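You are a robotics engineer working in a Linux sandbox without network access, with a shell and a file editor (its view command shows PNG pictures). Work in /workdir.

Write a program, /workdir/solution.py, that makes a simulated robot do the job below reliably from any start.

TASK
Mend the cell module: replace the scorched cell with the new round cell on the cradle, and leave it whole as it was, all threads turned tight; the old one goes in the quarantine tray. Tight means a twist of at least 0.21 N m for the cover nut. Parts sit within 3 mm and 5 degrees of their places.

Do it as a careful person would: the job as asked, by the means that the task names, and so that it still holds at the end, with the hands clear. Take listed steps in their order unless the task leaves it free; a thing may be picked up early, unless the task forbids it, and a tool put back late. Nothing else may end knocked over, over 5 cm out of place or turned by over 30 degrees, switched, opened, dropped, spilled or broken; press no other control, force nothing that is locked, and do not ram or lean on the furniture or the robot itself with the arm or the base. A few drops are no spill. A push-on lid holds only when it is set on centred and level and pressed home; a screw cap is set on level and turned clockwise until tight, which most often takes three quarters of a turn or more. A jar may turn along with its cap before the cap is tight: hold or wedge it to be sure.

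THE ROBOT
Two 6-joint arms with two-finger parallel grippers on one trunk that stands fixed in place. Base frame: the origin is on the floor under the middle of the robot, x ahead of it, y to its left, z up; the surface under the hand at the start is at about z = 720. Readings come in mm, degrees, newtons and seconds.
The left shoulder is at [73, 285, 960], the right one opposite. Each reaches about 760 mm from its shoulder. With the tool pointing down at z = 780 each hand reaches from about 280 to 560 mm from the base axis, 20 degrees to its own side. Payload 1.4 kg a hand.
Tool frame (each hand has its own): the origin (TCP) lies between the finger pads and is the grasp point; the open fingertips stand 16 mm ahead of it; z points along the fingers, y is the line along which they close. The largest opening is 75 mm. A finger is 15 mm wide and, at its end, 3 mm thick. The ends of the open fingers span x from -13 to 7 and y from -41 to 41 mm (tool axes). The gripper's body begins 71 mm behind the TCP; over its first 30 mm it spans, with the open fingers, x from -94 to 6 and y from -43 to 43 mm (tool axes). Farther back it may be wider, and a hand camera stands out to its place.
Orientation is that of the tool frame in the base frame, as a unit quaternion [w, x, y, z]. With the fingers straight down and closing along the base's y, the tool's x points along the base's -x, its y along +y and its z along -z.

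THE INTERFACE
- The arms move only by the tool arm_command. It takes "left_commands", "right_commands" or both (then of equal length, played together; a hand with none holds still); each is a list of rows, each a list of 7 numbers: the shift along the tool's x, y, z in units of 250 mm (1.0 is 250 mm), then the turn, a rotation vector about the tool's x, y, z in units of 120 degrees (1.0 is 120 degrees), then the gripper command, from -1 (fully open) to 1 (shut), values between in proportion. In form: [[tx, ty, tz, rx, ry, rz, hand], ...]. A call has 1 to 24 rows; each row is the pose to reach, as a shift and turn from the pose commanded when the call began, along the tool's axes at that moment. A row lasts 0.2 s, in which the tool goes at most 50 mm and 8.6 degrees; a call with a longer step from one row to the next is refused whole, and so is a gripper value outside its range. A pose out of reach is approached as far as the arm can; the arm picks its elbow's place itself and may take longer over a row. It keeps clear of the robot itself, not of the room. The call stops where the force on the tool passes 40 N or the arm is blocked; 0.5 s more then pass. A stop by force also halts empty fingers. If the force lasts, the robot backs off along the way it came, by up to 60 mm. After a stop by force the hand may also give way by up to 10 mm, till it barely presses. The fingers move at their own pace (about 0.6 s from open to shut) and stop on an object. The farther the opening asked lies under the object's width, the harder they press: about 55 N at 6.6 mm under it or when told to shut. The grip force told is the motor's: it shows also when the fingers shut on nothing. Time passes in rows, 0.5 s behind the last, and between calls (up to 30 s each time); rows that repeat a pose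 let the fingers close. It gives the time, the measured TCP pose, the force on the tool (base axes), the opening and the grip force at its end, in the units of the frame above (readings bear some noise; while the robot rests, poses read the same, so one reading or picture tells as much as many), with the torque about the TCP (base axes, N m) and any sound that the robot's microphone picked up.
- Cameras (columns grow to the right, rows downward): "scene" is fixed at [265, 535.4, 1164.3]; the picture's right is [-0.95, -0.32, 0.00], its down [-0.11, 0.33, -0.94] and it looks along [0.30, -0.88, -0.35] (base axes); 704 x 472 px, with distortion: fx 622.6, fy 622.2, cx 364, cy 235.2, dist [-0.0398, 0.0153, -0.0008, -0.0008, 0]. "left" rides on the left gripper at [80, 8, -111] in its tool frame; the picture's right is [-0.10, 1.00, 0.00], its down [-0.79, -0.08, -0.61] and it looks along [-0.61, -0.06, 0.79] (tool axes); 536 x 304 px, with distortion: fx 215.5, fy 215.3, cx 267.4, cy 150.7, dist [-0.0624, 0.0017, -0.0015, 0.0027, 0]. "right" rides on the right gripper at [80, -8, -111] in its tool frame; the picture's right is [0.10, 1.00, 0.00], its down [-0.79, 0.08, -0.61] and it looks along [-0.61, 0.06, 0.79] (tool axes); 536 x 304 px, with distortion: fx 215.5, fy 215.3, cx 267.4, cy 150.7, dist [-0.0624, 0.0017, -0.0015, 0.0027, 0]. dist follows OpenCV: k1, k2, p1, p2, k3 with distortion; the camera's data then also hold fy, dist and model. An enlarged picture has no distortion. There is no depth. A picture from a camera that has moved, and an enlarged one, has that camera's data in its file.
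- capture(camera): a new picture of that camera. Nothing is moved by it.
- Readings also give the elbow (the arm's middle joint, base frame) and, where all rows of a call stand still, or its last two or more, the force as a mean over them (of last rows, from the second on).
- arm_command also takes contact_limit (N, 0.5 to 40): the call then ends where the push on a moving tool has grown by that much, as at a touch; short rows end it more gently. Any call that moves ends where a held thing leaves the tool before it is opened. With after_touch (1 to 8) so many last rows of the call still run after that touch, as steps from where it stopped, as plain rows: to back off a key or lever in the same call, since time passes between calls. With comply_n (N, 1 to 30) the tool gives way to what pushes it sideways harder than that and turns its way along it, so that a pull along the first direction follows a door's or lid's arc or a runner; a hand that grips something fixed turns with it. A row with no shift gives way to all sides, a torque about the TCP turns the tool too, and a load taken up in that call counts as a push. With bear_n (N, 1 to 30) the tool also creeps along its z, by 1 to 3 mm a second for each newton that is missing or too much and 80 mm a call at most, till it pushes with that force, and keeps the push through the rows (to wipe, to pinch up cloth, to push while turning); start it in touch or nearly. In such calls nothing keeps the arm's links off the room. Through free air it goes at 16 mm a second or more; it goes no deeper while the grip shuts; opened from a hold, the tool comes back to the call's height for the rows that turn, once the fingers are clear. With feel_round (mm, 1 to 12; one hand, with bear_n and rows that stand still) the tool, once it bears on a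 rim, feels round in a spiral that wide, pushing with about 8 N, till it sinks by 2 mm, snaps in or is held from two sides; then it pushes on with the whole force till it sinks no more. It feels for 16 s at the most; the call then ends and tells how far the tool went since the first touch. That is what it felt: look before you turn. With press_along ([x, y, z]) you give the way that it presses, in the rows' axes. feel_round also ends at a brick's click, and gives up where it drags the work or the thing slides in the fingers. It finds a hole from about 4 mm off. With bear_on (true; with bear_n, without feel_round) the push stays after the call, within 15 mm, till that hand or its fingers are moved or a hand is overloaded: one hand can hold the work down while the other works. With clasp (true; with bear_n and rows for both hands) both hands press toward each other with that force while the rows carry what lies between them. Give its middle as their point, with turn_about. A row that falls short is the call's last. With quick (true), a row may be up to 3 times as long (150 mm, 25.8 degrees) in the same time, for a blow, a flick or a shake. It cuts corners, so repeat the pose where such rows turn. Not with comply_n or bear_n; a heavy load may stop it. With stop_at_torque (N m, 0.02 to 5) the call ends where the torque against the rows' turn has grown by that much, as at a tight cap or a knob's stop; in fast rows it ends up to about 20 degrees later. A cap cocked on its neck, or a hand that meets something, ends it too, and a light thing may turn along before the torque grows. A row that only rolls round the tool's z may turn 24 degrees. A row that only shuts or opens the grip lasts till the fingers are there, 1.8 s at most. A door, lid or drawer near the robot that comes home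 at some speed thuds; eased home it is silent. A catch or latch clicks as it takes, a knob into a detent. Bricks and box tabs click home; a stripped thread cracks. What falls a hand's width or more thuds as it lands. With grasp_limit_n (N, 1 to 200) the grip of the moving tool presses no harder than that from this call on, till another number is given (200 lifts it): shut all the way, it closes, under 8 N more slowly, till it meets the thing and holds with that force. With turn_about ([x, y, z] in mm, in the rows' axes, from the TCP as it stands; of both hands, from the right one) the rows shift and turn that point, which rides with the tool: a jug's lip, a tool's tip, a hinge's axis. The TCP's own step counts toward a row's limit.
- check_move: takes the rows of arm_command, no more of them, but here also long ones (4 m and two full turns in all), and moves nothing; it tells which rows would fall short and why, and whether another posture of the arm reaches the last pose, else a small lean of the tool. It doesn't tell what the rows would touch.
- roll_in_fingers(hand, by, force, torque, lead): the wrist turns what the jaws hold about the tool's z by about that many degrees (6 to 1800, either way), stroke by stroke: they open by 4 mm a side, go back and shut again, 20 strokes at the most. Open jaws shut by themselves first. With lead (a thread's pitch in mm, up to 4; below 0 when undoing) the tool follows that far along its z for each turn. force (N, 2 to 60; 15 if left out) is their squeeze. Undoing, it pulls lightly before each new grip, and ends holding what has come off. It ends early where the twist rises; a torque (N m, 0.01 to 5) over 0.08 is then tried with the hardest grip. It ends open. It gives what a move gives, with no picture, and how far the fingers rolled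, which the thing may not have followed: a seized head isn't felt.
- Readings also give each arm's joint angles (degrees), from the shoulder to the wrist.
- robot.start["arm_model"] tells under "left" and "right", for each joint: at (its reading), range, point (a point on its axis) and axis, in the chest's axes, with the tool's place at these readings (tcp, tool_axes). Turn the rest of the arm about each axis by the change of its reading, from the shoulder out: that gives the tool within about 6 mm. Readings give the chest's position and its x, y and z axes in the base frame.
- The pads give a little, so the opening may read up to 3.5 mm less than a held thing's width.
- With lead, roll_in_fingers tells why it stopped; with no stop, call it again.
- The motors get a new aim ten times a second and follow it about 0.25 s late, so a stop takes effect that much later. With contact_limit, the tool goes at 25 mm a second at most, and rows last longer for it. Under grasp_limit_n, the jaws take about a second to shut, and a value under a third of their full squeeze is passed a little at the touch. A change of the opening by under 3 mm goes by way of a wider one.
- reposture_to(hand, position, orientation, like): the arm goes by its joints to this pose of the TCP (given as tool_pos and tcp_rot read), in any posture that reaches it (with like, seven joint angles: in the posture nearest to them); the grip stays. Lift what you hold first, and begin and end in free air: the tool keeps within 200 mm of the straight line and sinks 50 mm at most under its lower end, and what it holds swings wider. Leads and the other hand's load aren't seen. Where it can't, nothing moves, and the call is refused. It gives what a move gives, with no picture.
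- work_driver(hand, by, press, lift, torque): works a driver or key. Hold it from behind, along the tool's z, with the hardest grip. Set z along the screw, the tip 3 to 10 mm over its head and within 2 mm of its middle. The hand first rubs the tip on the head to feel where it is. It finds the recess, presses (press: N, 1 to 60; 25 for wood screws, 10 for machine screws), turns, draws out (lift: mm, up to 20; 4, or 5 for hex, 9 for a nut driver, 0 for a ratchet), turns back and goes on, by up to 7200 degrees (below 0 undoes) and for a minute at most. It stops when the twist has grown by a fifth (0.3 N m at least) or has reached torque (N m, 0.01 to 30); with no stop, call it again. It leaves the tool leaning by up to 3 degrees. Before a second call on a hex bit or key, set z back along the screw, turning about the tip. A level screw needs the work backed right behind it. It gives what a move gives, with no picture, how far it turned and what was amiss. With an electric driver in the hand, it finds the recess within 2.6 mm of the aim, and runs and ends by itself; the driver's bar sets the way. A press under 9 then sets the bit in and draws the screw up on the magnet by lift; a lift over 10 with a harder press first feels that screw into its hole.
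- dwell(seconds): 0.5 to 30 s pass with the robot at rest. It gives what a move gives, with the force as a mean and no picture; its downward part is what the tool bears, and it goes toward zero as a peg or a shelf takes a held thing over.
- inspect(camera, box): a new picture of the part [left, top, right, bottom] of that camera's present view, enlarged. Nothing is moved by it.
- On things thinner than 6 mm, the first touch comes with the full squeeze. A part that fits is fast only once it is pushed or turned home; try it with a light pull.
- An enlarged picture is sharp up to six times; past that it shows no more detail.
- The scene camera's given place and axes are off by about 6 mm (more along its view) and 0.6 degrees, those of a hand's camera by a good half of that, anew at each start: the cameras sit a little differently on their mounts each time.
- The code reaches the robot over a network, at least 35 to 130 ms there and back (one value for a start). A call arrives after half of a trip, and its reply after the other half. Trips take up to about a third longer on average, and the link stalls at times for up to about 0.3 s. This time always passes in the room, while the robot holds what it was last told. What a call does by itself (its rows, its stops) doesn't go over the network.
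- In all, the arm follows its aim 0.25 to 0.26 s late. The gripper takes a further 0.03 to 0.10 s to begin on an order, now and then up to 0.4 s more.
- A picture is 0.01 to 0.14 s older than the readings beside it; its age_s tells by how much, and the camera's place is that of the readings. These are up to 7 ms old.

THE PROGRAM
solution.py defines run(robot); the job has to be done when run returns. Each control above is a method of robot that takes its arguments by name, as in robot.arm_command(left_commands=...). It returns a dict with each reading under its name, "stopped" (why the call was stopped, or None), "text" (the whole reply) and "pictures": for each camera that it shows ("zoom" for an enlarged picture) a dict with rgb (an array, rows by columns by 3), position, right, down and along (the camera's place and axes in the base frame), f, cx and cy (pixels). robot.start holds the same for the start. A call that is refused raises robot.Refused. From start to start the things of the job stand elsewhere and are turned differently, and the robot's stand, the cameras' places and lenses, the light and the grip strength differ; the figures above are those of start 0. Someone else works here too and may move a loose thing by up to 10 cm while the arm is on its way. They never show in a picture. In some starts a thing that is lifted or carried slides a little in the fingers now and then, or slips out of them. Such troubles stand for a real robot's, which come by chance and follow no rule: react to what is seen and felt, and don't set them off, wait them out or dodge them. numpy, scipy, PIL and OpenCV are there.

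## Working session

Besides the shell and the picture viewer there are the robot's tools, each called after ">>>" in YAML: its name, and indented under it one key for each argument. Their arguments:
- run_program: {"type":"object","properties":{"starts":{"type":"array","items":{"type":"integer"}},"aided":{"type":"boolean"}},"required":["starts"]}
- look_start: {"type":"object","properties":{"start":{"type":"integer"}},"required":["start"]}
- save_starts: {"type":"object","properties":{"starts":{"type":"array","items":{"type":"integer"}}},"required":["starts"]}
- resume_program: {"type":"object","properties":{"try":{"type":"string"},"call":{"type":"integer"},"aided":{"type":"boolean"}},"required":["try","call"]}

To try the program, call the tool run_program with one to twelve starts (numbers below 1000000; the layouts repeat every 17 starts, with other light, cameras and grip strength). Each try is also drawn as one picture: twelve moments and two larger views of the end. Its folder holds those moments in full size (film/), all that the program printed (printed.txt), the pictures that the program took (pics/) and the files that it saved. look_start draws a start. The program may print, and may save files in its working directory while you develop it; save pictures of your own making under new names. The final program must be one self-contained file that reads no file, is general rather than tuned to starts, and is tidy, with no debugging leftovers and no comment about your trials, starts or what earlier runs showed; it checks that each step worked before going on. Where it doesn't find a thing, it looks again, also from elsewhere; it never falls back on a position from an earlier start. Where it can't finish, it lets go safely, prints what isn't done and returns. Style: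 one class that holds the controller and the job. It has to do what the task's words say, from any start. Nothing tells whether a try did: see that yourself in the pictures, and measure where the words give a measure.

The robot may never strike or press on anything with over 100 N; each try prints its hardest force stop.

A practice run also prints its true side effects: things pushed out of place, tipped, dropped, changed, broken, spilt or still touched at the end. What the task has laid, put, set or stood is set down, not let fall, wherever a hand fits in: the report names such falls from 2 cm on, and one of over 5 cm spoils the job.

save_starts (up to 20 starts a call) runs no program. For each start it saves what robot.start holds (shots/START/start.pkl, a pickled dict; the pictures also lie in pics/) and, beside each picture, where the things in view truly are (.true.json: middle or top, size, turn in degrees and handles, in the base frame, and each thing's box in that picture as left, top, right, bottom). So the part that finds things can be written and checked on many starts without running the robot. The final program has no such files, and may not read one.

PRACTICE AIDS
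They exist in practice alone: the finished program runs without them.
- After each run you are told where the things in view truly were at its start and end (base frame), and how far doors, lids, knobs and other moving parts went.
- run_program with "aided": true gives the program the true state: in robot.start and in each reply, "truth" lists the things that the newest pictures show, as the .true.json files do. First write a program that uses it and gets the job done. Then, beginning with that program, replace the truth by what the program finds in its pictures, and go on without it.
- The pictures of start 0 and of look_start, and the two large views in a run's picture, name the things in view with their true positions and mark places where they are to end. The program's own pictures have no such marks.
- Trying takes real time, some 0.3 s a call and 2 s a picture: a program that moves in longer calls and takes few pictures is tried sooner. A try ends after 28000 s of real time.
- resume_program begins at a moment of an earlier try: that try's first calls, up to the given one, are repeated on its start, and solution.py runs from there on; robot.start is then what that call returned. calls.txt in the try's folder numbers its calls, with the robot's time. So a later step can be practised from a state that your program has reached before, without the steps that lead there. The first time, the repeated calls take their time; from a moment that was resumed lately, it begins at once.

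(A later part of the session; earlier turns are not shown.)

```bash
cd /workdir; cat src/60_control.py src/62_plan.py
```

```text
class CellModuleRepair:
    """Drives the two arms by their joints, keeps a map of the things on the table, and does the job."""

    def __init__(self, robot):
        self.robot = robot
        self.things, self.stands = {}, []
        self.random = np.random.default_rng(0)
        self.arms = [self.make_arm(name, side) for name, side in (("left", 1), ("right", -1))]
        self.read(robot.start)
        for arm in self.arms:
            arm.aim = arm.joints.copy()
            arm.lens = make_view(robot.start["pictures"][arm.name])
            arm.mount = arm.finger_mount = arm.given_mount = inv(arm.read_pose) @ arm.lens.pose

    def make_arm(self, name, side):
        start = self.robot.start
        points = np.array(start["arm_model"][name]["point"]) + start["chest position"]
        return SimpleNamespace(name=name, side=side, root=np.r_[points[0, :2], points[1, 2]], joints=None,
                               play=np.zeros(6), lag=FRICTION_LAG.copy(),
                               opening=OPENING, held=None, terms=USUAL_ERRORS, sightings=[])

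    # ------------------------------------------------------------ readings and motion

    def read(self, reply):
        for arm in self.arms:
            if f"{arm.name}_tool_pos" in reply:
                joints = np.delete(np.array(reply[f"{arm.name}_joint angles"], float), 2)
                if arm.joints is not None:
                    arm.play = np.clip(arm.play + (joints - arm.joints) / PLAY, -1, 1)
                arm.joints = joints
                arm.read_pose = frame(forward(arm, joints)[:3, :3], reply[f"{arm.name}_tool_pos"])
                arm.gap, arm.squeeze = reply[f"{arm.name}_finger_gap"], reply[f"{arm.name}_gripper_force"]
                arm.force, arm.moment = (np.array(reply[f"{arm.name}_{key}"], float) for key in ("wrist_force", "moment"))
        return reply

    def call(self, control, **arguments):
        return self.read(getattr(self.robot, control)(**arguments))

    @staticmethod
    def correction(arm, joints, play, terms=None):
        """What takes a pose as it is read to where it truly is."""
        return forward(arm, joints + joint_errors(arm, joints, play, terms)) @ inv(forward(arm, joints))

    def tool(self, arm):
        """The true pose of the tool."""
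        return self.correction(arm, arm.joints, arm.play) @ arm.read_pose

    def send(self, arm, aims, opening=None, **options):
        """Set the fingers, then give the motors these aims, a row each or more; False if it was stopped."""
        last, stride = forward(arm, arm.aim), 3 if options.get("quick") else 1
        poses = [] if opening is None else [last]
        arm.opening = arm.opening if opening is None else float(np.clip(opening, 0, OPENING))
        for pose in forward(arm, np.array(aims)):
            length, angle = apart(last, pose)
            count = int(np.ceil(max(length / 45, angle / 7.8, 1e-6) / stride))
            poses += [blend(last, pose, (step + 1) / count) for step in range(count)]
            last = pose
        for first in range(0, len(poses), 24):
            start = inv(forward(arm, arm.aim))
            rows = [np.r_[untwist(start @ pose) / np.repeat([250, 120], 3), 1 - 2 * arm.opening / OPENING].tolist()
                    for pose in poses[first:first + 24]]
            self.last = self.call("arm_command", **{f"{arm.name}_commands": rows}, **options)
            if self.last["stopped"]:
                arm.aim = arm.joints.copy()
                return False
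            arm.aim = inverse(arm, poses[first:first + 24][-1])
        return True

    @staticmethod
    def lead(arm, joints, way):
        """How far the aims must lie from the joints to bear what is held and to move each joint its way."""
        load = np.r_[0, np.abs(gravity_load(arm, joints)), 0, 0]
        lead = way * (np.where(way > 0, arm.lag[0], arm.lag[1]) + LOAD_LAG * load)
        if arm.held:
            heights = forward(arm, joints + np.vstack([np.zeros(6), 0.1 * np.eye(6)]))[:, 2, 3]
            lead += np.degrees(kind_of(arm.held.name).weight * (heights[1:] - heights[0]) / np.radians(100) / STIFFNESS)
        return lead

    def follow(self, arm, path, opening=None, free=False, **options):
        """Follow a path of joint readings; if it runs through free air, learn the joints' friction from how it ends."""
        aims, trail = [], arm.joints.copy()
        for joints in path:
            trail = np.clip(trail, joints - 0.15, joints + 0.15)
            aims.append(joints + self.lead(arm, joints, (joints - trail) / 0.15))
        aims += aims[-1:] * (3 if options.get("quick") else 1)
        recent = path[-1] - (path[-4] if len(path) > 3 else arm.joints)
        if not self.send(arm, np.clip(aims, JOINT_LOW + (0, 0, 3, 0, 0, 0), JOINT_HIGH), opening, **options):
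            return False
        if free:
            short = np.clip(path[-1] - arm.joints, -0.5, 0.5)
            arm.lag += 0.15 * np.array([short * (recent > 0.4), -short * (recent < -0.4)])
            arm.lag = np.clip(arm.lag, FRICTION_LAG - 0.4, FRICTION_LAG + 0.4)
        return True

    def grip(self, arm, opening):
        self.send(arm, [arm.aim], opening)

    def anchor(self, arm):
        """Make the motors' aim known by naming the present pose as the one to reach."""
        pose = forward(arm, arm.joints)
        aim = arm.joints.copy()
        try:
            self.call("reposture_to", hand=arm.name, position=pose[:3, 3].tolist(),
                      orientation=np.roll(Rotation.from_matrix(pose[:3, :3]).as_quat(), 1).tolist())
            arm.aim = aim
        except self.robot.Refused:
            pass

    # ------------------------------------------------------------ cameras

    def hand_view(self, arm, view):
        """Add the true place of the camera, and what its hand hides, to a picture just taken."""
        arm.read_pose = view.pose @ inv(arm.given_mount)
        view.hand, view.read_pose, view.joints, view.play = arm.name, arm.read_pose, arm.joints, arm.play
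        view.pose, view.hulls = self.camera(arm, view), self.hulls(arm)
        return view

    def camera(self, arm, view, values=None):
        """The true pose of a hand's camera when it took a picture."""
        terms, mount = (arm.terms, arm.mount) if values is None else values
        return self.correction(arm, view.joints, view.play, terms) @ view.read_pose @ mount

    def enlarge(self, camera, lens, pixels):
        """An enlarged picture of the part of a camera's view that holds these pixels."""
        low, high = np.clip(pixels.min(0), 0, lens.size), np.clip(pixels.max(0), 0, lens.size)
        half = lens.size / 2 * np.clip(((high - low) / lens.size).max(), 1 / 6, 1)
        middle = np.clip((low + high) / 2, half, lens.size - half)
        box = np.round(np.r_[middle - half, middle + half]).astype(int).tolist()
        return make_view(self.call("inspect", camera=camera, box=box)["pictures"]["zoom"])

    def snap(self, arm, points=None, border=8.0):
        """A picture from a hand's camera: the whole view, or enlarged on these points."""
        if points is None:
            return self.hand_view(arm, make_view(self.call("capture", camera=arm.name)["pictures"][arm.name]))
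        seen = carry(inv(self.tool(arm) @ arm.mount), points)
        pixels = project(arm.lens, np.vstack([seen + border * way for way in (X, -X, Y, -Y)]))
        pixels = pixels[pixels[:, 0] > -1e4] if (pixels[:, 0] > -1e4).any() else np.array([(0, 0), arm.lens.size])
        return self.hand_view(arm, self.enlarge(arm.name, arm.lens, pixels))

    def find_mount(self, arm):
        """Measure where the camera sits on the hand from its picture of the fingers."""
        shape = finger_outline(arm.gap)
        view = self.snap(arm, carry(self.tool(arm), np.vstack([rows[:, :3] for rows, _ in shape.marks])))
        view.hulls = []
        fits = [fit_edges(view, shape, self.tool(arm) @ shift(*offset), (4, 4, 4, 0.02, 0.02, 0.02), 6)
                for offset in np.vstack([np.zeros(3), 4 * np.eye(3), -4 * np.eye(3)])]
        fit = max(fits, key=lambda fit: fit.count)
        if fit.support > 0.8:
            arm.mount = arm.finger_mount = inv(fit.pose) @ view.pose
        return fit.support > 0.8

    def calibrate(self):
        """Fit the arms' joint errors and camera mounts, and the places where the module stood, to its sightings."""
        pivot = shift(z=80)
        usual = np.r_[USUAL_ERRORS, np.zeros(6)]
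        doubt = np.r_[[2.0] * 6, 0.06, 0.08, 0.5, 0.02 + 0.4 * PLAY, [0.5] * 3, [0.35] * 3]

        def unpack(values):
            errors = [(own[:15], twist(own[15:]) @ arm.finger_mount) for arm, own in zip(self.arms, values[:42].reshape(2, -1))]
            return errors, [level(*place) for place in values[42:].reshape(-1, 3)]

        def misses(values):
            errors, places = unpack(values)
            parts = [(values[:42] - np.tile(usual, 2)) / np.tile(doubt, 2)]
            for arm, own in zip(self.arms, errors):
                parts += [untwist(inv(places[stand] @ pivot) @ self.camera(arm, view, own) @ seen @ pivot) / noise
                          for view, seen, noise, stand in arm.sightings]
            return np.concatenate(parts)

        start = np.r_[usual, usual, np.ravel([(*pose[:2, 3], heading(pose[:3, 0])) for pose in self.stands])]
        errors, self.stands = unpack(least_squares(misses, start, loss="soft_l1", f_scale=2.0, ftol=1e-4).x)
        for arm, own in zip(self.arms, errors):
            arm.terms, arm.mount = own
        self.things["module"].pose = self.stands[-1]

    # ------------------------------------------------------------ paths

    def balls(self, arm, joints, gap=None):
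        """Centres and radii of balls that fill the arm and its hand: as that is now, or empty and open by gap."""
        joints = np.nan_to_num(joints + joint_errors(arm, joints))
        hand = hand_balls(arm.opening if gap is None else gap)
        if arm.held and gap is None:
            load = np.array(kind_of(arm.held.name).balls)
            hand = np.vstack([hand, np.c_[carry(arm.held.grasp, load[:, :3]), load[:, 3]]])
        centres, radii = arm_balls(arm, joints)
        return np.concatenate([carry(forward(arm, joints), hand[:, :3]), centres], -2), np.r_[hand[:, 3], radii]

    def clearance(self, points, ignore=()):
        """Distance of points from the things on the map; beyond 120 mm it is only rough."""
        free = distance(TRUNK, points)
        for shape, pose in self.obstacles(ignore):
            local, ends = carry(inv(pose), points), corners(shape)
            away = distance(Shape([Box(ends.min(0), ends.max(0))]), local)
            away[away < 120] = distance(shape, local[away < 120])
            free = np.minimum(free, away)
        return free

    def room(self, arm, joints, ignore=(), gap=None, alone=False):
        """The least distance from the arm to anything else, for each set of joint readings."""
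        centres, radii = self.balls(arm, joints, gap)
        free = np.minimum(centres[..., 2] - TABLE, self.clearance(centres, ignore))
        if not alone:
            theirs, sizes = self.balls(self.other(arm), self.other(arm).joints)
            for centre, size in zip(theirs[sizes > 10], sizes[sizes > 10]):
                free = np.minimum(free, np.linalg.norm(centres - centre, axis=-1) - size - 25)
        return np.where(leeway(joints) > 0, (free - radii).min(-1), -99.0)

    def other(self, arm):
        return self.arms[arm is self.arms[0]]

    def stepped(self, arm, corners, pace):
        """A path through these sets of joint readings in even steps of about so many millimetres."""
        path = [corners[0]]
        for first, second in zip(corners, corners[1:]):
            count = int(self.travel_length(arm, first, second) / pace) + 1
            path += list(np.linspace(first, second, count + 1)[1:])

    @staticmethod
    def travel_length(arm, first, second):
        poses = forward(arm, np.linspace(first, second, 4))
        return sum(max(length, 5.5 * angle) for length, angle in map(apart, poses, poses[1:]))

    def route(self, arm, goal, margin=20.0):
        """Corners of a free way from the present joint readings to the goal, or None."""
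        start, lift = arm.joints, np.array([0, -1.0, 0.2, 0.6, 0, 0])
        ends = self.room(arm, np.array([start, goal]))
        if ends[1] < -20:
            return None

        def free(corners):
            path = self.stepped(arm, corners, 10.0)
            gone = np.arange(len(path)) * 1.5
            needed = np.minimum(margin, np.minimum(ends[0] - 1 + gone, ends[1] - 1 + gone[::-1]))
            return (self.room(arm, path)[1:] > needed[1:]).all()

        ways = [[start, goal]] + [[start, start + lift * first, goal + lift * second, goal] for first, second in
                                  ((0, 6), (6, 0), (6, 6), (0, 14), (14, 0), (14, 14), (24, 24), (36, 36))]
        for spread in np.linspace(3, 25, 60):
            first, second = (end + lift * self.random.uniform(0, 30) + self.random.normal(0, spread, 6) for end in (start, goal))
            ways.append([start, first, second, goal])
        return next((way for way in ways if free(way)), None)

    def travel(self, arm, goal, pace=36.0):
        """Go to these joint readings round the things, speeding up and slowing down gently."""
        corners = self.route(arm, goal)
        if corners is None:
            raise Trouble(f"no free way for the {arm.name} arm")
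        fine = self.stepped(arm, corners, 2.0)
        gone, marks = 0.0, []
        while gone < len(fine) - 1:
            gone += min(pace / 2, 3 + 0.6 * gone, 1.5 + 0.4 * (len(fine) - 1 - gone))
            marks.append(min(int(gone), len(fine) - 1))
        if not self.follow(arm, fine[marks + [-1]], free=True):
            raise Trouble(f"the {arm.name} arm met something on its way")

    def slide(self, arm, pose, pace=8.0, **options):
        """Move the tool to a true pose along a straight line."""
        start = self.tool(arm)
        length, angle = apart(start, pose)
        count = int(max(length, 3 * angle) / pace) + 1
        path = solve(arm, np.array([blend(start, pose, (step + 1) / count) for step in range(count)]))
        if leeway(path).min() < -8:
            raise Trouble(f"the {arm.name} arm cannot reach there")
        return self.follow(arm, path, **options)

    def viewpoints(self, arm, points, count=600, near=70.0, far=220.0):
        """Joint readings, drawn at random, at which the hand's camera sees most of these points from a safe place."""
        middle, draw = points.mean(0), self.random.uniform
        facing = heading(middle - arm.root)
        poses = np.array([pointing_down(middle, facing, draw(-10, 50)) @ spin(X * draw(-20, 20)) @ spin(Z * draw(-100, 100))
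                          @ shift(draw(-110, 10), draw(-70, 70), -draw(near, far)) for _ in range(count)])
        joints = solve(arm, poses)
        good = (leeway(joints) > 6) & (self.room(arm, joints, alone=True) > 45)
        lens = SimpleNamespace(**{**vars(arm.lens), "hulls": self.hulls(arm)})
        cameras = poses[good] @ arm.mount
        seen = in_sight(lens, carry(inv(cameras), points), 12).mean(-1)
        steep = unit(cameras[:, :3, 3] - middle)[:, 2]
        return joints[good][(seen > 0.85) & (steep > 0.55)]

    @staticmethod
    def hulls(arm):
        return [carry(inv(arm.mount), hull) for hull in hand_hulls(arm.gap)]

    def settle(self, arm, pose, point=(0, 0, 0), across=0.5, depth=1.5, tilt=0.8, tries=7):
        """Bring the tool close to a true pose, judged at a point that rides with it; the wrist takes up small errors."""
        weights = 1 / np.array([across, across, depth, tilt, tilt, 0.6 * tilt])
        extra = np.zeros(6)

        def miss(tool):
            return weights * np.r_[carry(pose, point) - carry(tool, point), angles(pose[:3, :3] @ tool[:3, :3].T)]

        for _ in range(tries):
            tool, before = self.tool(arm), arm.joints
            error = miss(tool)
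            if max(norm(error[:2]), np.abs(error[2:]).max()) < 1:
                return True
            nudged = forward(arm, before + 0.1 * np.eye(6)) @ inv(forward(arm, before)) @ tool
            slopes = np.array([error - miss(other) for other in nudged]).T / 0.1
            moving = np.ones(6, bool)
            for _ in range(6):
                step = np.linalg.lstsq(np.vstack([slopes * moving, np.diag(0.1 / LEAST_STEP)]), np.r_[error, np.zeros(6)], None)[0]
                short = np.where(moving, np.abs(step) / LEAST_STEP, np.inf)
                if short.min() >= 1:
                    break
                moving[short.argmin()] = False
            way = np.sign(step) * moving
            wanted = step * moving + (way - arm.play) * np.abs(way) * np.maximum(arm.terms[9:15], 0)
            extra = np.where(extra * way > 0, extra, 0)
            if not self.send(arm, [before + wanted + self.lead(arm, before, way) + extra] * 2):
                return False
            extra += way * 0.15 * (np.abs(arm.joints - before) < 0.4 * np.abs(wanted))
        return False
```

```bash
cd /workdir; cat src/64_map.py src/66_choose.py
```

```text
    # ------------------------------------------------------------ the map

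    def note(self, name, pose, place="table", shape=None):
        """Put a thing on the map; the pose and shape of a part whose place is the module are in the module's axes."""
        self.things[name] = SimpleNamespace(pose=pose, place=place, shape=shape or kind_of(name).body)

    def fitted(self):
        return [name for name, thing in self.things.items() if thing.place == "module"]

    def where(self, name):
        thing = self.things[name]
        return self.things["module"].pose @ thing.pose if thing.place == "module" else thing.pose

    def look_of(self, name):
        if name == "module":
            return join(*(self.things[part].shape for part in [name] + self.fitted()))
        return kind_of(name).look

    def obstacles(self, ignore=()):
        """Shape and pose of all that stands on the table."""
        module = self.things.get("module")
        return [(thing.shape, module.pose if thing.place == "module" else thing.pose) for name, thing in self.things.items()
                if name not in ignore and (module.place if thing.place == "module" else thing.place) not in ("hand", "lost")]

    def screens(self, name):
        """What may hide a thing from a camera."""
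        own = [name] + (self.fitted() if name == "module" else [])
        return self.obstacles(own) + [(kind_of(arm.held.name).body, self.tool(arm) @ arm.held.grasp)
                                      for arm in self.arms if arm.held and arm.held.name != name]

    def park(self, arm):
        if np.abs(lookouts(arm)[-1] - arm.joints).max() > 4:
            self.travel(arm, lookouts(arm)[-1])

    def go(self, arm, joints):
        """Travel, with the other arm out of the way."""
        self.park(self.other(arm))
        self.travel(arm, joints)

    def guesses(self, view, name, centre, half):
        """Poses that a thing may have in a picture."""
        if name in PAINT:
            floor = CRADLE_AXIS - 16 if self.things[name].place == "cradle" else 0.0
            return cell_guesses(view, PAINT[name], centre, half, floor, self.screens(name))
        if name in NUTS:
            return [pose for pose in nut_guesses(view, centre, half) if self.clearance(pose[None, :3, 3] + 9 * Z, [name]) > 10]
        if name == "tray":
            return tray_guesses(view, centre, half)
        if name == "module" and "lid" not in self.fitted():
            return []
        poses = lid_guesses(view, TABLE + LID_TOP - LID_BOTTOM * (name == "lid"), centre, min(half, 300))
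        return [pose if pose[:3, 0] @ self.things[name].pose[:3, 0] > 0 else pose @ spin(Z * 180) for pose in poses]

    def measure(self, view, name, guesses, reach=5.0):
        """The best fit of a thing in a picture from these guesses, or None if none is credible."""
        kind, screens = kind_of(name), self.screens(name)
        shape = self.look_of(name)
        fits = [fit_edges(view, shape, guess, kind.spread, reach * (1 + (name == "tray")), screens, kind.middle) for guess in guesses]
        fits = [fit for fit in fits if fit.support > 0.65 and fit.count > (100 if name == "module" else 35)]
        if name in PAINT:
            fits = [fit for fit in fits if cell_likeness(view, [fit.pose], PAINT[name], screens)[0] > 0.3]
        return max(fits, key=lambda fit: fit.count * fit.support, default=None)

    def examine(self, arm, name, border=12.0):
        """Measure a thing at about its place on the map, and put the map right; its pose as this arm sees it, or None."""
        thing, kind = self.things[name], kind_of(name)
        view = self.snap(arm, carry(thing.pose, corners(self.look_of(name))), border)
        fit = self.measure(view, name, [thing.pose])
        if fit is None or fit.support < 0.9:
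            nearby = [shift(*offset) @ thing.pose for offset in 6 * np.array([X, -X, Y, -Y, 0 * Z])]
            fit = self.measure(view, name, nearby + self.guesses(view, name, thing.pose[:2, 3], 130 + border))
        if fit is None:
            return None
        height = carry(thing.pose, kind.middle)[2]
        if name in PAINT and abs(fit.pose[:3, 2] @ thing.pose[:3, 2]) < 0.7:
            height = TABLE + (35 if abs(fit.pose[2, 2]) > 0.7 else 16)
        thing.pose, thing.view = resting(name, fit.pose, height), view
        if thing.place == "cradle":
            self.note("cradle", level(*thing.pose[:2, 3], heading(thing.pose[:3, 2])), shape=CRADLE)
        return fit.pose

    def spot(self, arm, name, view):
        """Look closely at whatever in a wide picture may be this thing; True once it is found."""
        thing = self.things[name]
        known = thing.pose
        centres = [(x, y) for x in (380, 600) for y in (-400, -130, 130, 400)]
        if name in ("module", "lid"):
            top = TABLE + LID_TOP - LID_BOTTOM * (name == "lid")
            tiles = [np.array([(x + dx, y + dy, top) for dx in (-100, 100) for dy in (-130, 130)]) for x, y in centres]
            tiles = [tile for tile in tiles if in_sight(view, carry(inv(view.pose), tile.mean(0)))]
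            tiles.sort(key=lambda tile: norm(tile.mean(0) - known[:3, 3]))
            found = (self.guesses(self.snap(arm, tile), name, tile.mean(0), 260) for tile in tiles)
            guesses = (poses[len(poses) // 2] for poses in found if poses)
        else:
            guesses = sorted(self.guesses(view, name, (550, 0), 600), key=lambda pose: norm(pose[:3, 3] - known[:3, 3]))[:8]
        for guess in guesses:
            thing.pose = resting(name, guess, carry(guess, kind_of(name).middle)[2] if name in PAINT else
                                 TABLE + kind_of(name).middle[2] - LID_BOTTOM * (name == "lid"))
            if self.examine(arm, name, 40) is not None:
                return True
        thing.pose = known
        return False

    def search(self, name):
        """Find a thing that isn't where the map has it, from one place after the other."""
        thing = self.things[name]
        around = thing.pose[:3, 3] * (1, 1, 0) + [(x, y, TABLE + 20) for x in (-90, 90) for y in (-90, 90)]
        arms = sorted(self.arms, key=lambda arm: norm(arm.read_pose[:3, 3] - thing.pose[:3, 3]))
        stations = [(arms[0], None)] + [(arm, joints) for arm in arms for joints in lookouts(arm)[::-1]]
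        for arm in arms:
            close = self.viewpoints(arm, around, 1500, 170, 300)
            stations += [(arm, close[index]) for index in spread_out(close, 3)[:len(close)]]
        for arm, joints in stations:
            if joints is not None:
                self.go(arm, joints)
            if self.spot(arm, name, self.snap(arm)):
                thing.place = "table" if thing.place == "lost" else thing.place
                return
        raise Trouble(f"the {name} is nowhere to be seen")

    def locate(self, arm, name):
        """The pose of a thing as this arm sees it, if it is about where the map has it; else it is sought, and None."""
        thing = self.things[name]
        if thing.place == "module":
            seen = self.locate(arm, "module")
            return None if seen is None else seen @ thing.pose
        expected, seen = thing.pose, self.examine(arm, name)
        if seen is None:
            self.search(name)
        elif name in ("tray", "module") or between(seen[:3, 2], expected[:3, 2]) < 15:
            moved = carry(thing.pose, corners(self.look_of(name))) - carry(expected, corners(self.look_of(name)))
            return seen if np.linalg.norm(moved, axis=1).max() < 22 else None
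        return None

    def sight(self, arm):
        """Add a sighting of the module to the calibration; a module that has been moved gets a new stand."""
        module, expected = self.things["module"], self.things["module"].pose
        doubt = (70, 40, 25, 20, 12)[min(len(arm.sightings), 4)]
        seen = self.examine(arm, "module", doubt * 0.7)
        if seen is not None:
            if not self.stands or norm((seen @ shift(z=80) - expected @ shift(z=80))[:3, 3]) > doubt:
                self.stands.append(module.pose)
            noise = np.array([0.4, 0.4, 0.4, 0.12, 0.1, 0.1]) * max(1, norm(module.view.pose[:3, 3] - seen[:3, 3]) / 350) ** 2
            arm.sightings.append((module.view, inv(module.view.pose) @ seen, noise, len(self.stands) - 1))
            self.calibrate()

    def survey(self):
        """Find the module, the free table and the other things, and calibrate both arms on the module."""
        for arm in self.arms:
            self.anchor(arm)
        for arm in sorted(self.arms, key=lambda arm: -abs(arm.read_pose[1, 3])):
            self.park(arm)
            self.find_mount(arm)
        self.note("module", level(510, 0, -90), "lost", join(BASE, *(cell_in_pocket(x, True) for x in POCKETS)))
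        self.note("lid", np.eye(4), "module")
        for name, x in NUTS.items():
            self.note(name, shift(x, 0, LID_TOP), "module", nut_on_stud(x))
        self.search("module")
        views = []
        for arm in self.arms:
            for joints in lookouts(arm):
                self.go(arm, joints)
                views.append((arm, self.snap(arm)))
                self.sight(arm)
        self.map_table(views)
        for arm in self.arms:
            module = self.things["module"].pose
            close = self.viewpoints(arm, carry(module, [(x, y, LID_TOP) for x in np.linspace(-110, 110, 9) for y in (-27, 27)]), 1500)
            weights = np.array([3, 1.5, 1, 1, 1.5, 0.6])
            close = [close[index] for index in spread_out(close * weights, 6)[:len(close)]]
            while close:
                self.go(arm, close.pop(int(np.argmin([norm((joints - arm.joints) * weights) for joints in close]))))
                self.sight(arm)
        self.map_table(views)

    def map_table(self, views):
        """Map the bare table, the board, the tray and the new cell from the wide pictures."""
        for arm, view in views:
            view.pose = self.camera(arm, view)
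        views, module = [view for _, view in views], self.things["module"].pose
        grid, bare, bright = table_map(views, module)
        self.table = SimpleNamespace(corner=grid[0, 0], depth=5 * cv2.distanceTransform(bare.astype(np.uint8), cv2.DIST_L2, 5))
        boards = [[fit_edges(view, BOARD_FACE, guess, (25, 8, 3, 3, 0.5, 2), 20, [(WHOLE, module)]) for view in views]
                  for guess in board_guesses(grid, bare, bright)]
        fits = max(([fit for fit in fits if fit.support > 0.6] for fits in boards), key=lambda fits: sum(fit.count for fit in fits), default=[])
        if sum(fit.count for fit in fits) > 400:
            poses = np.array([fit.pose for fit in fits if fit.count > 0.5 * max(other.count for other in fits)])
            middle = np.median(poses, 0)
            self.note("board", level(*middle[:2, 3], heading(middle[:3, 0])) @ spin(-X * BOARD_LEAN), shape=BOARD)
        self.note("tray", module, "lost")
        fits = [self.measure(view, "tray", self.guesses(view, "tray", (550, 0), 600)) for view in views]
        if any(fits):
            self.note("tray", resting("tray", max(filter(None, fits), key=lambda fit: fit.count * fit.support).pose, TABLE + 20))
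        else:
            self.search("tray")
        self.note("new cell", module, "cradle")
        poses = [pose for view in views for pose in self.guesses(view, "new cell", (550, 0), 600)[:1] if abs(pose[2, 2]) < 0.7]
        if poses:
            pose = min(poses, key=lambda pose: sum(min(norm(pose[:3, 3] - other[:3, 3]), 40) for other in poses))
            self.note("new cell", pose, "cradle")
            self.note("cradle", level(*pose[:2, 3], heading(pose[:3, 2])), shape=CRADLE)
        else:
            self.search("new cell")

    def rests(self, name, near):
        """Poses in which a part can rest on free table, each with a cost that prefers room and a short way."""
        if name == "lid":
            poses = [level(0, 0, heading(self.things["module"].pose[:3, 0]) + yaw, -LID_BOTTOM) for yaw in range(-60, 61, 20)]
            foot, radius = np.array([(x, 0, 88) for x in (-85, -42, 0, 42, 85)]), 37
        elif name in NUTS:
            poses, foot, radius = [level(0, 0)], np.array([(0, 0, 9)]), 14
        else:
            poses = [standing(Z * (TABLE + 35), up) for up in (True, False)] + [lying(Z * (TABLE + 16), yaw) for yaw in range(0, 360, 30)]
            foot, radius = np.array([(0, 0, -20), (0, 0, 20)]), 20
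        pitch = 50 if name in PAINT else 25
        places = np.array([shift(x, y) for x in range(250, 620, pitch) for y in range(-600, 601, pitch)])
        poses = (places[:, None] @ np.array(poses)).reshape(-1, 4, 4)
        points = carry(poses, foot)
        cells = np.clip(np.round((points - self.table.corner)[..., 1::-1] / 5).astype(int), 0, len(self.table.depth) - 1)
        inland = self.table.depth[cells[..., 0], cells[..., 1]].min(1) - radius
        room = self.clearance(points, [name]).min(1) - radius
        costs = np.maximum(70 - room, 0) / 8 + np.maximum(70 - inland, 0) / 8 + np.linalg.norm(poses[:, :2, 3] - near[:2], axis=1) / 100
        if name != "new cell" and "new cell" in self.things:
            costs += np.maximum(200 - np.linalg.norm((points - self.things["new cell"].pose[:3, 3])[..., :2], axis=2).min(1), 0) / 10
        if name in PAINT:
            costs += 25 * (np.abs(poses[:, 2, 2]) < 0.7)
        good = (inland > 22) & (room > 28) & (np.hypot(poses[:, 0, 3] - 60, np.abs(poses[:, 1, 3]) - 300) < 560)
        return list(zip(poses[good], costs[good]))

    # ------------------------------------------------------------ choosing arm, grasp and way

    def ease(self, arm, name, tools, opening, lift):
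        """How well the open hand fits at each of these poses, behind it and above it: spare millimetres, up to 14."""
        joints = solve(arm, np.stack([tools, tools @ shift(z=-35), shift(z=lift) @ tools]))
        spare = np.minimum(14, (1.2 * leeway(joints) - np.array([[3], [0], [0]])).min(0))
        good = spare > 0
        if good.any():
            room = self.room(arm, joints[:, good], [name], opening, alone=True)
            spare[good] = np.minimum(spare[good], room.min(0))
        return spare

    def best_tool(self, arm, name, pose, grasp):
        """The cost and the best of the tool's poses that hold a part at this pose with this grasp."""
        tools = pose @ spins_of(name) @ grasp.pose
        spare = self.ease(arm, name, tools, grasp.opening, self.lift_at(name, pose))
        around = np.maximum(np.roll(spare, 1), -2) + np.maximum(np.roll(spare, -1), -2)
        best = np.argmax(spare + 0.1 * around + 0.03 * leeway(solve(arm, tools)))
        return (24 / (spare[best] + 0.5) if spare[best] > 1 else np.inf), tools[best]

    def plan(self, name, goals, grasps, arms=None, steepest=90.0):
        """Arm, grasp and end pose of the first leg of the cheapest way to a goal, by way of the table if need be.

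        Goals come with their costs; at the goal the tool may lean by steepest at the most.
        """
        arms, start = arms or self.arms, self.where(name)
        stops = self.rests(name, goals[0][0][:3, 3]) if name in PAINT else []
        poses, extra = map(np.array, zip((start, 0.0), *goals, *stops))
        is_goal = np.arange(len(poses)) <= len(goals)
        is_goal[0] = False
        ways = [(arm, grasp) for arm in arms for grasp in grasps]
        price = 12 + np.array([grasp.cost for _, grasp in ways])
        costs = np.full((len(ways), len(poses)), np.inf)
        for row, (arm, grasp) in zip(costs, ways):
            tools, hand = poses[:, None] @ (spins_of(name)[::2] @ grasp.pose), hand_balls(grasp.opening)
            over = (tools[..., 2, :3] @ hand[:, :3].T + tools[..., 2, 3:] - hand[:, 3]).min(-1) - TABLE
            good = (over > -1) & ~(is_goal[:, None] & (-tools[..., 2, 2] < np.cos(np.radians(steepest + 1))))
            over[good] = np.minimum(over[good], 1.2 * leeway(inverse(arm, tools[good])))
            spare = np.where(good, np.minimum(over + 2, 14), -1).max(1)
            row[spare > 1] = 24 / (spare[spare > 1] + 0.5)
        checked = set()
        while True:
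            so_far, steps = np.where(np.arange(len(poses)) == 0, 0.0, np.inf), []
            for _ in range(3 if stops else 1):
                taken = np.where(is_goal, np.inf, so_far) + costs
                put = (taken.min(1) + price)[:, None] + costs + extra
                steps.append((taken.argmin(1), put.argmin(0), np.where(is_goal, put.min(0), np.inf)))
                so_far = put.min(0)
            last, end = np.unravel_index(np.argmin([total for _, _, total in steps]), (len(steps), len(poses)))
            if np.isinf(steps[last][2][end]):
                raise Trouble(f"no arm can move the {name} to its place")
            legs = []
            for source, way, _ in steps[last::-1]:
                legs.append((way[end], source[way[end]], end))
                end = legs[-1][1]
            unchecked = {(way, place) for way, *places in legs for place in places} - checked
            if not unchecked:
                way, _, end = legs[-1]
                return SimpleNamespace(arm=ways[way][0], grasp=ways[way][1], end=poses[end], final=is_goal[end], legs=legs)
            for way, place in unchecked:
                costs[way, place] = self.best_tool(ways[way][0], name, poses[place], ways[way][1])[0]
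            checked |= unchecked

    def lift_at(self, name, pose):
        """How far a part at this pose must rise to be clear."""
        if norm(carry(inv(self.things["module"].pose), pose[:3, 3])[:2] * (0.3, 1)) < 36:
            return 48.0 if name == "lid" else 80.0 if name in PAINT else 20.0
        return 50.0 if norm((pose - self.things["tray"].pose)[:2, 3]) < 70 else 30.0
```

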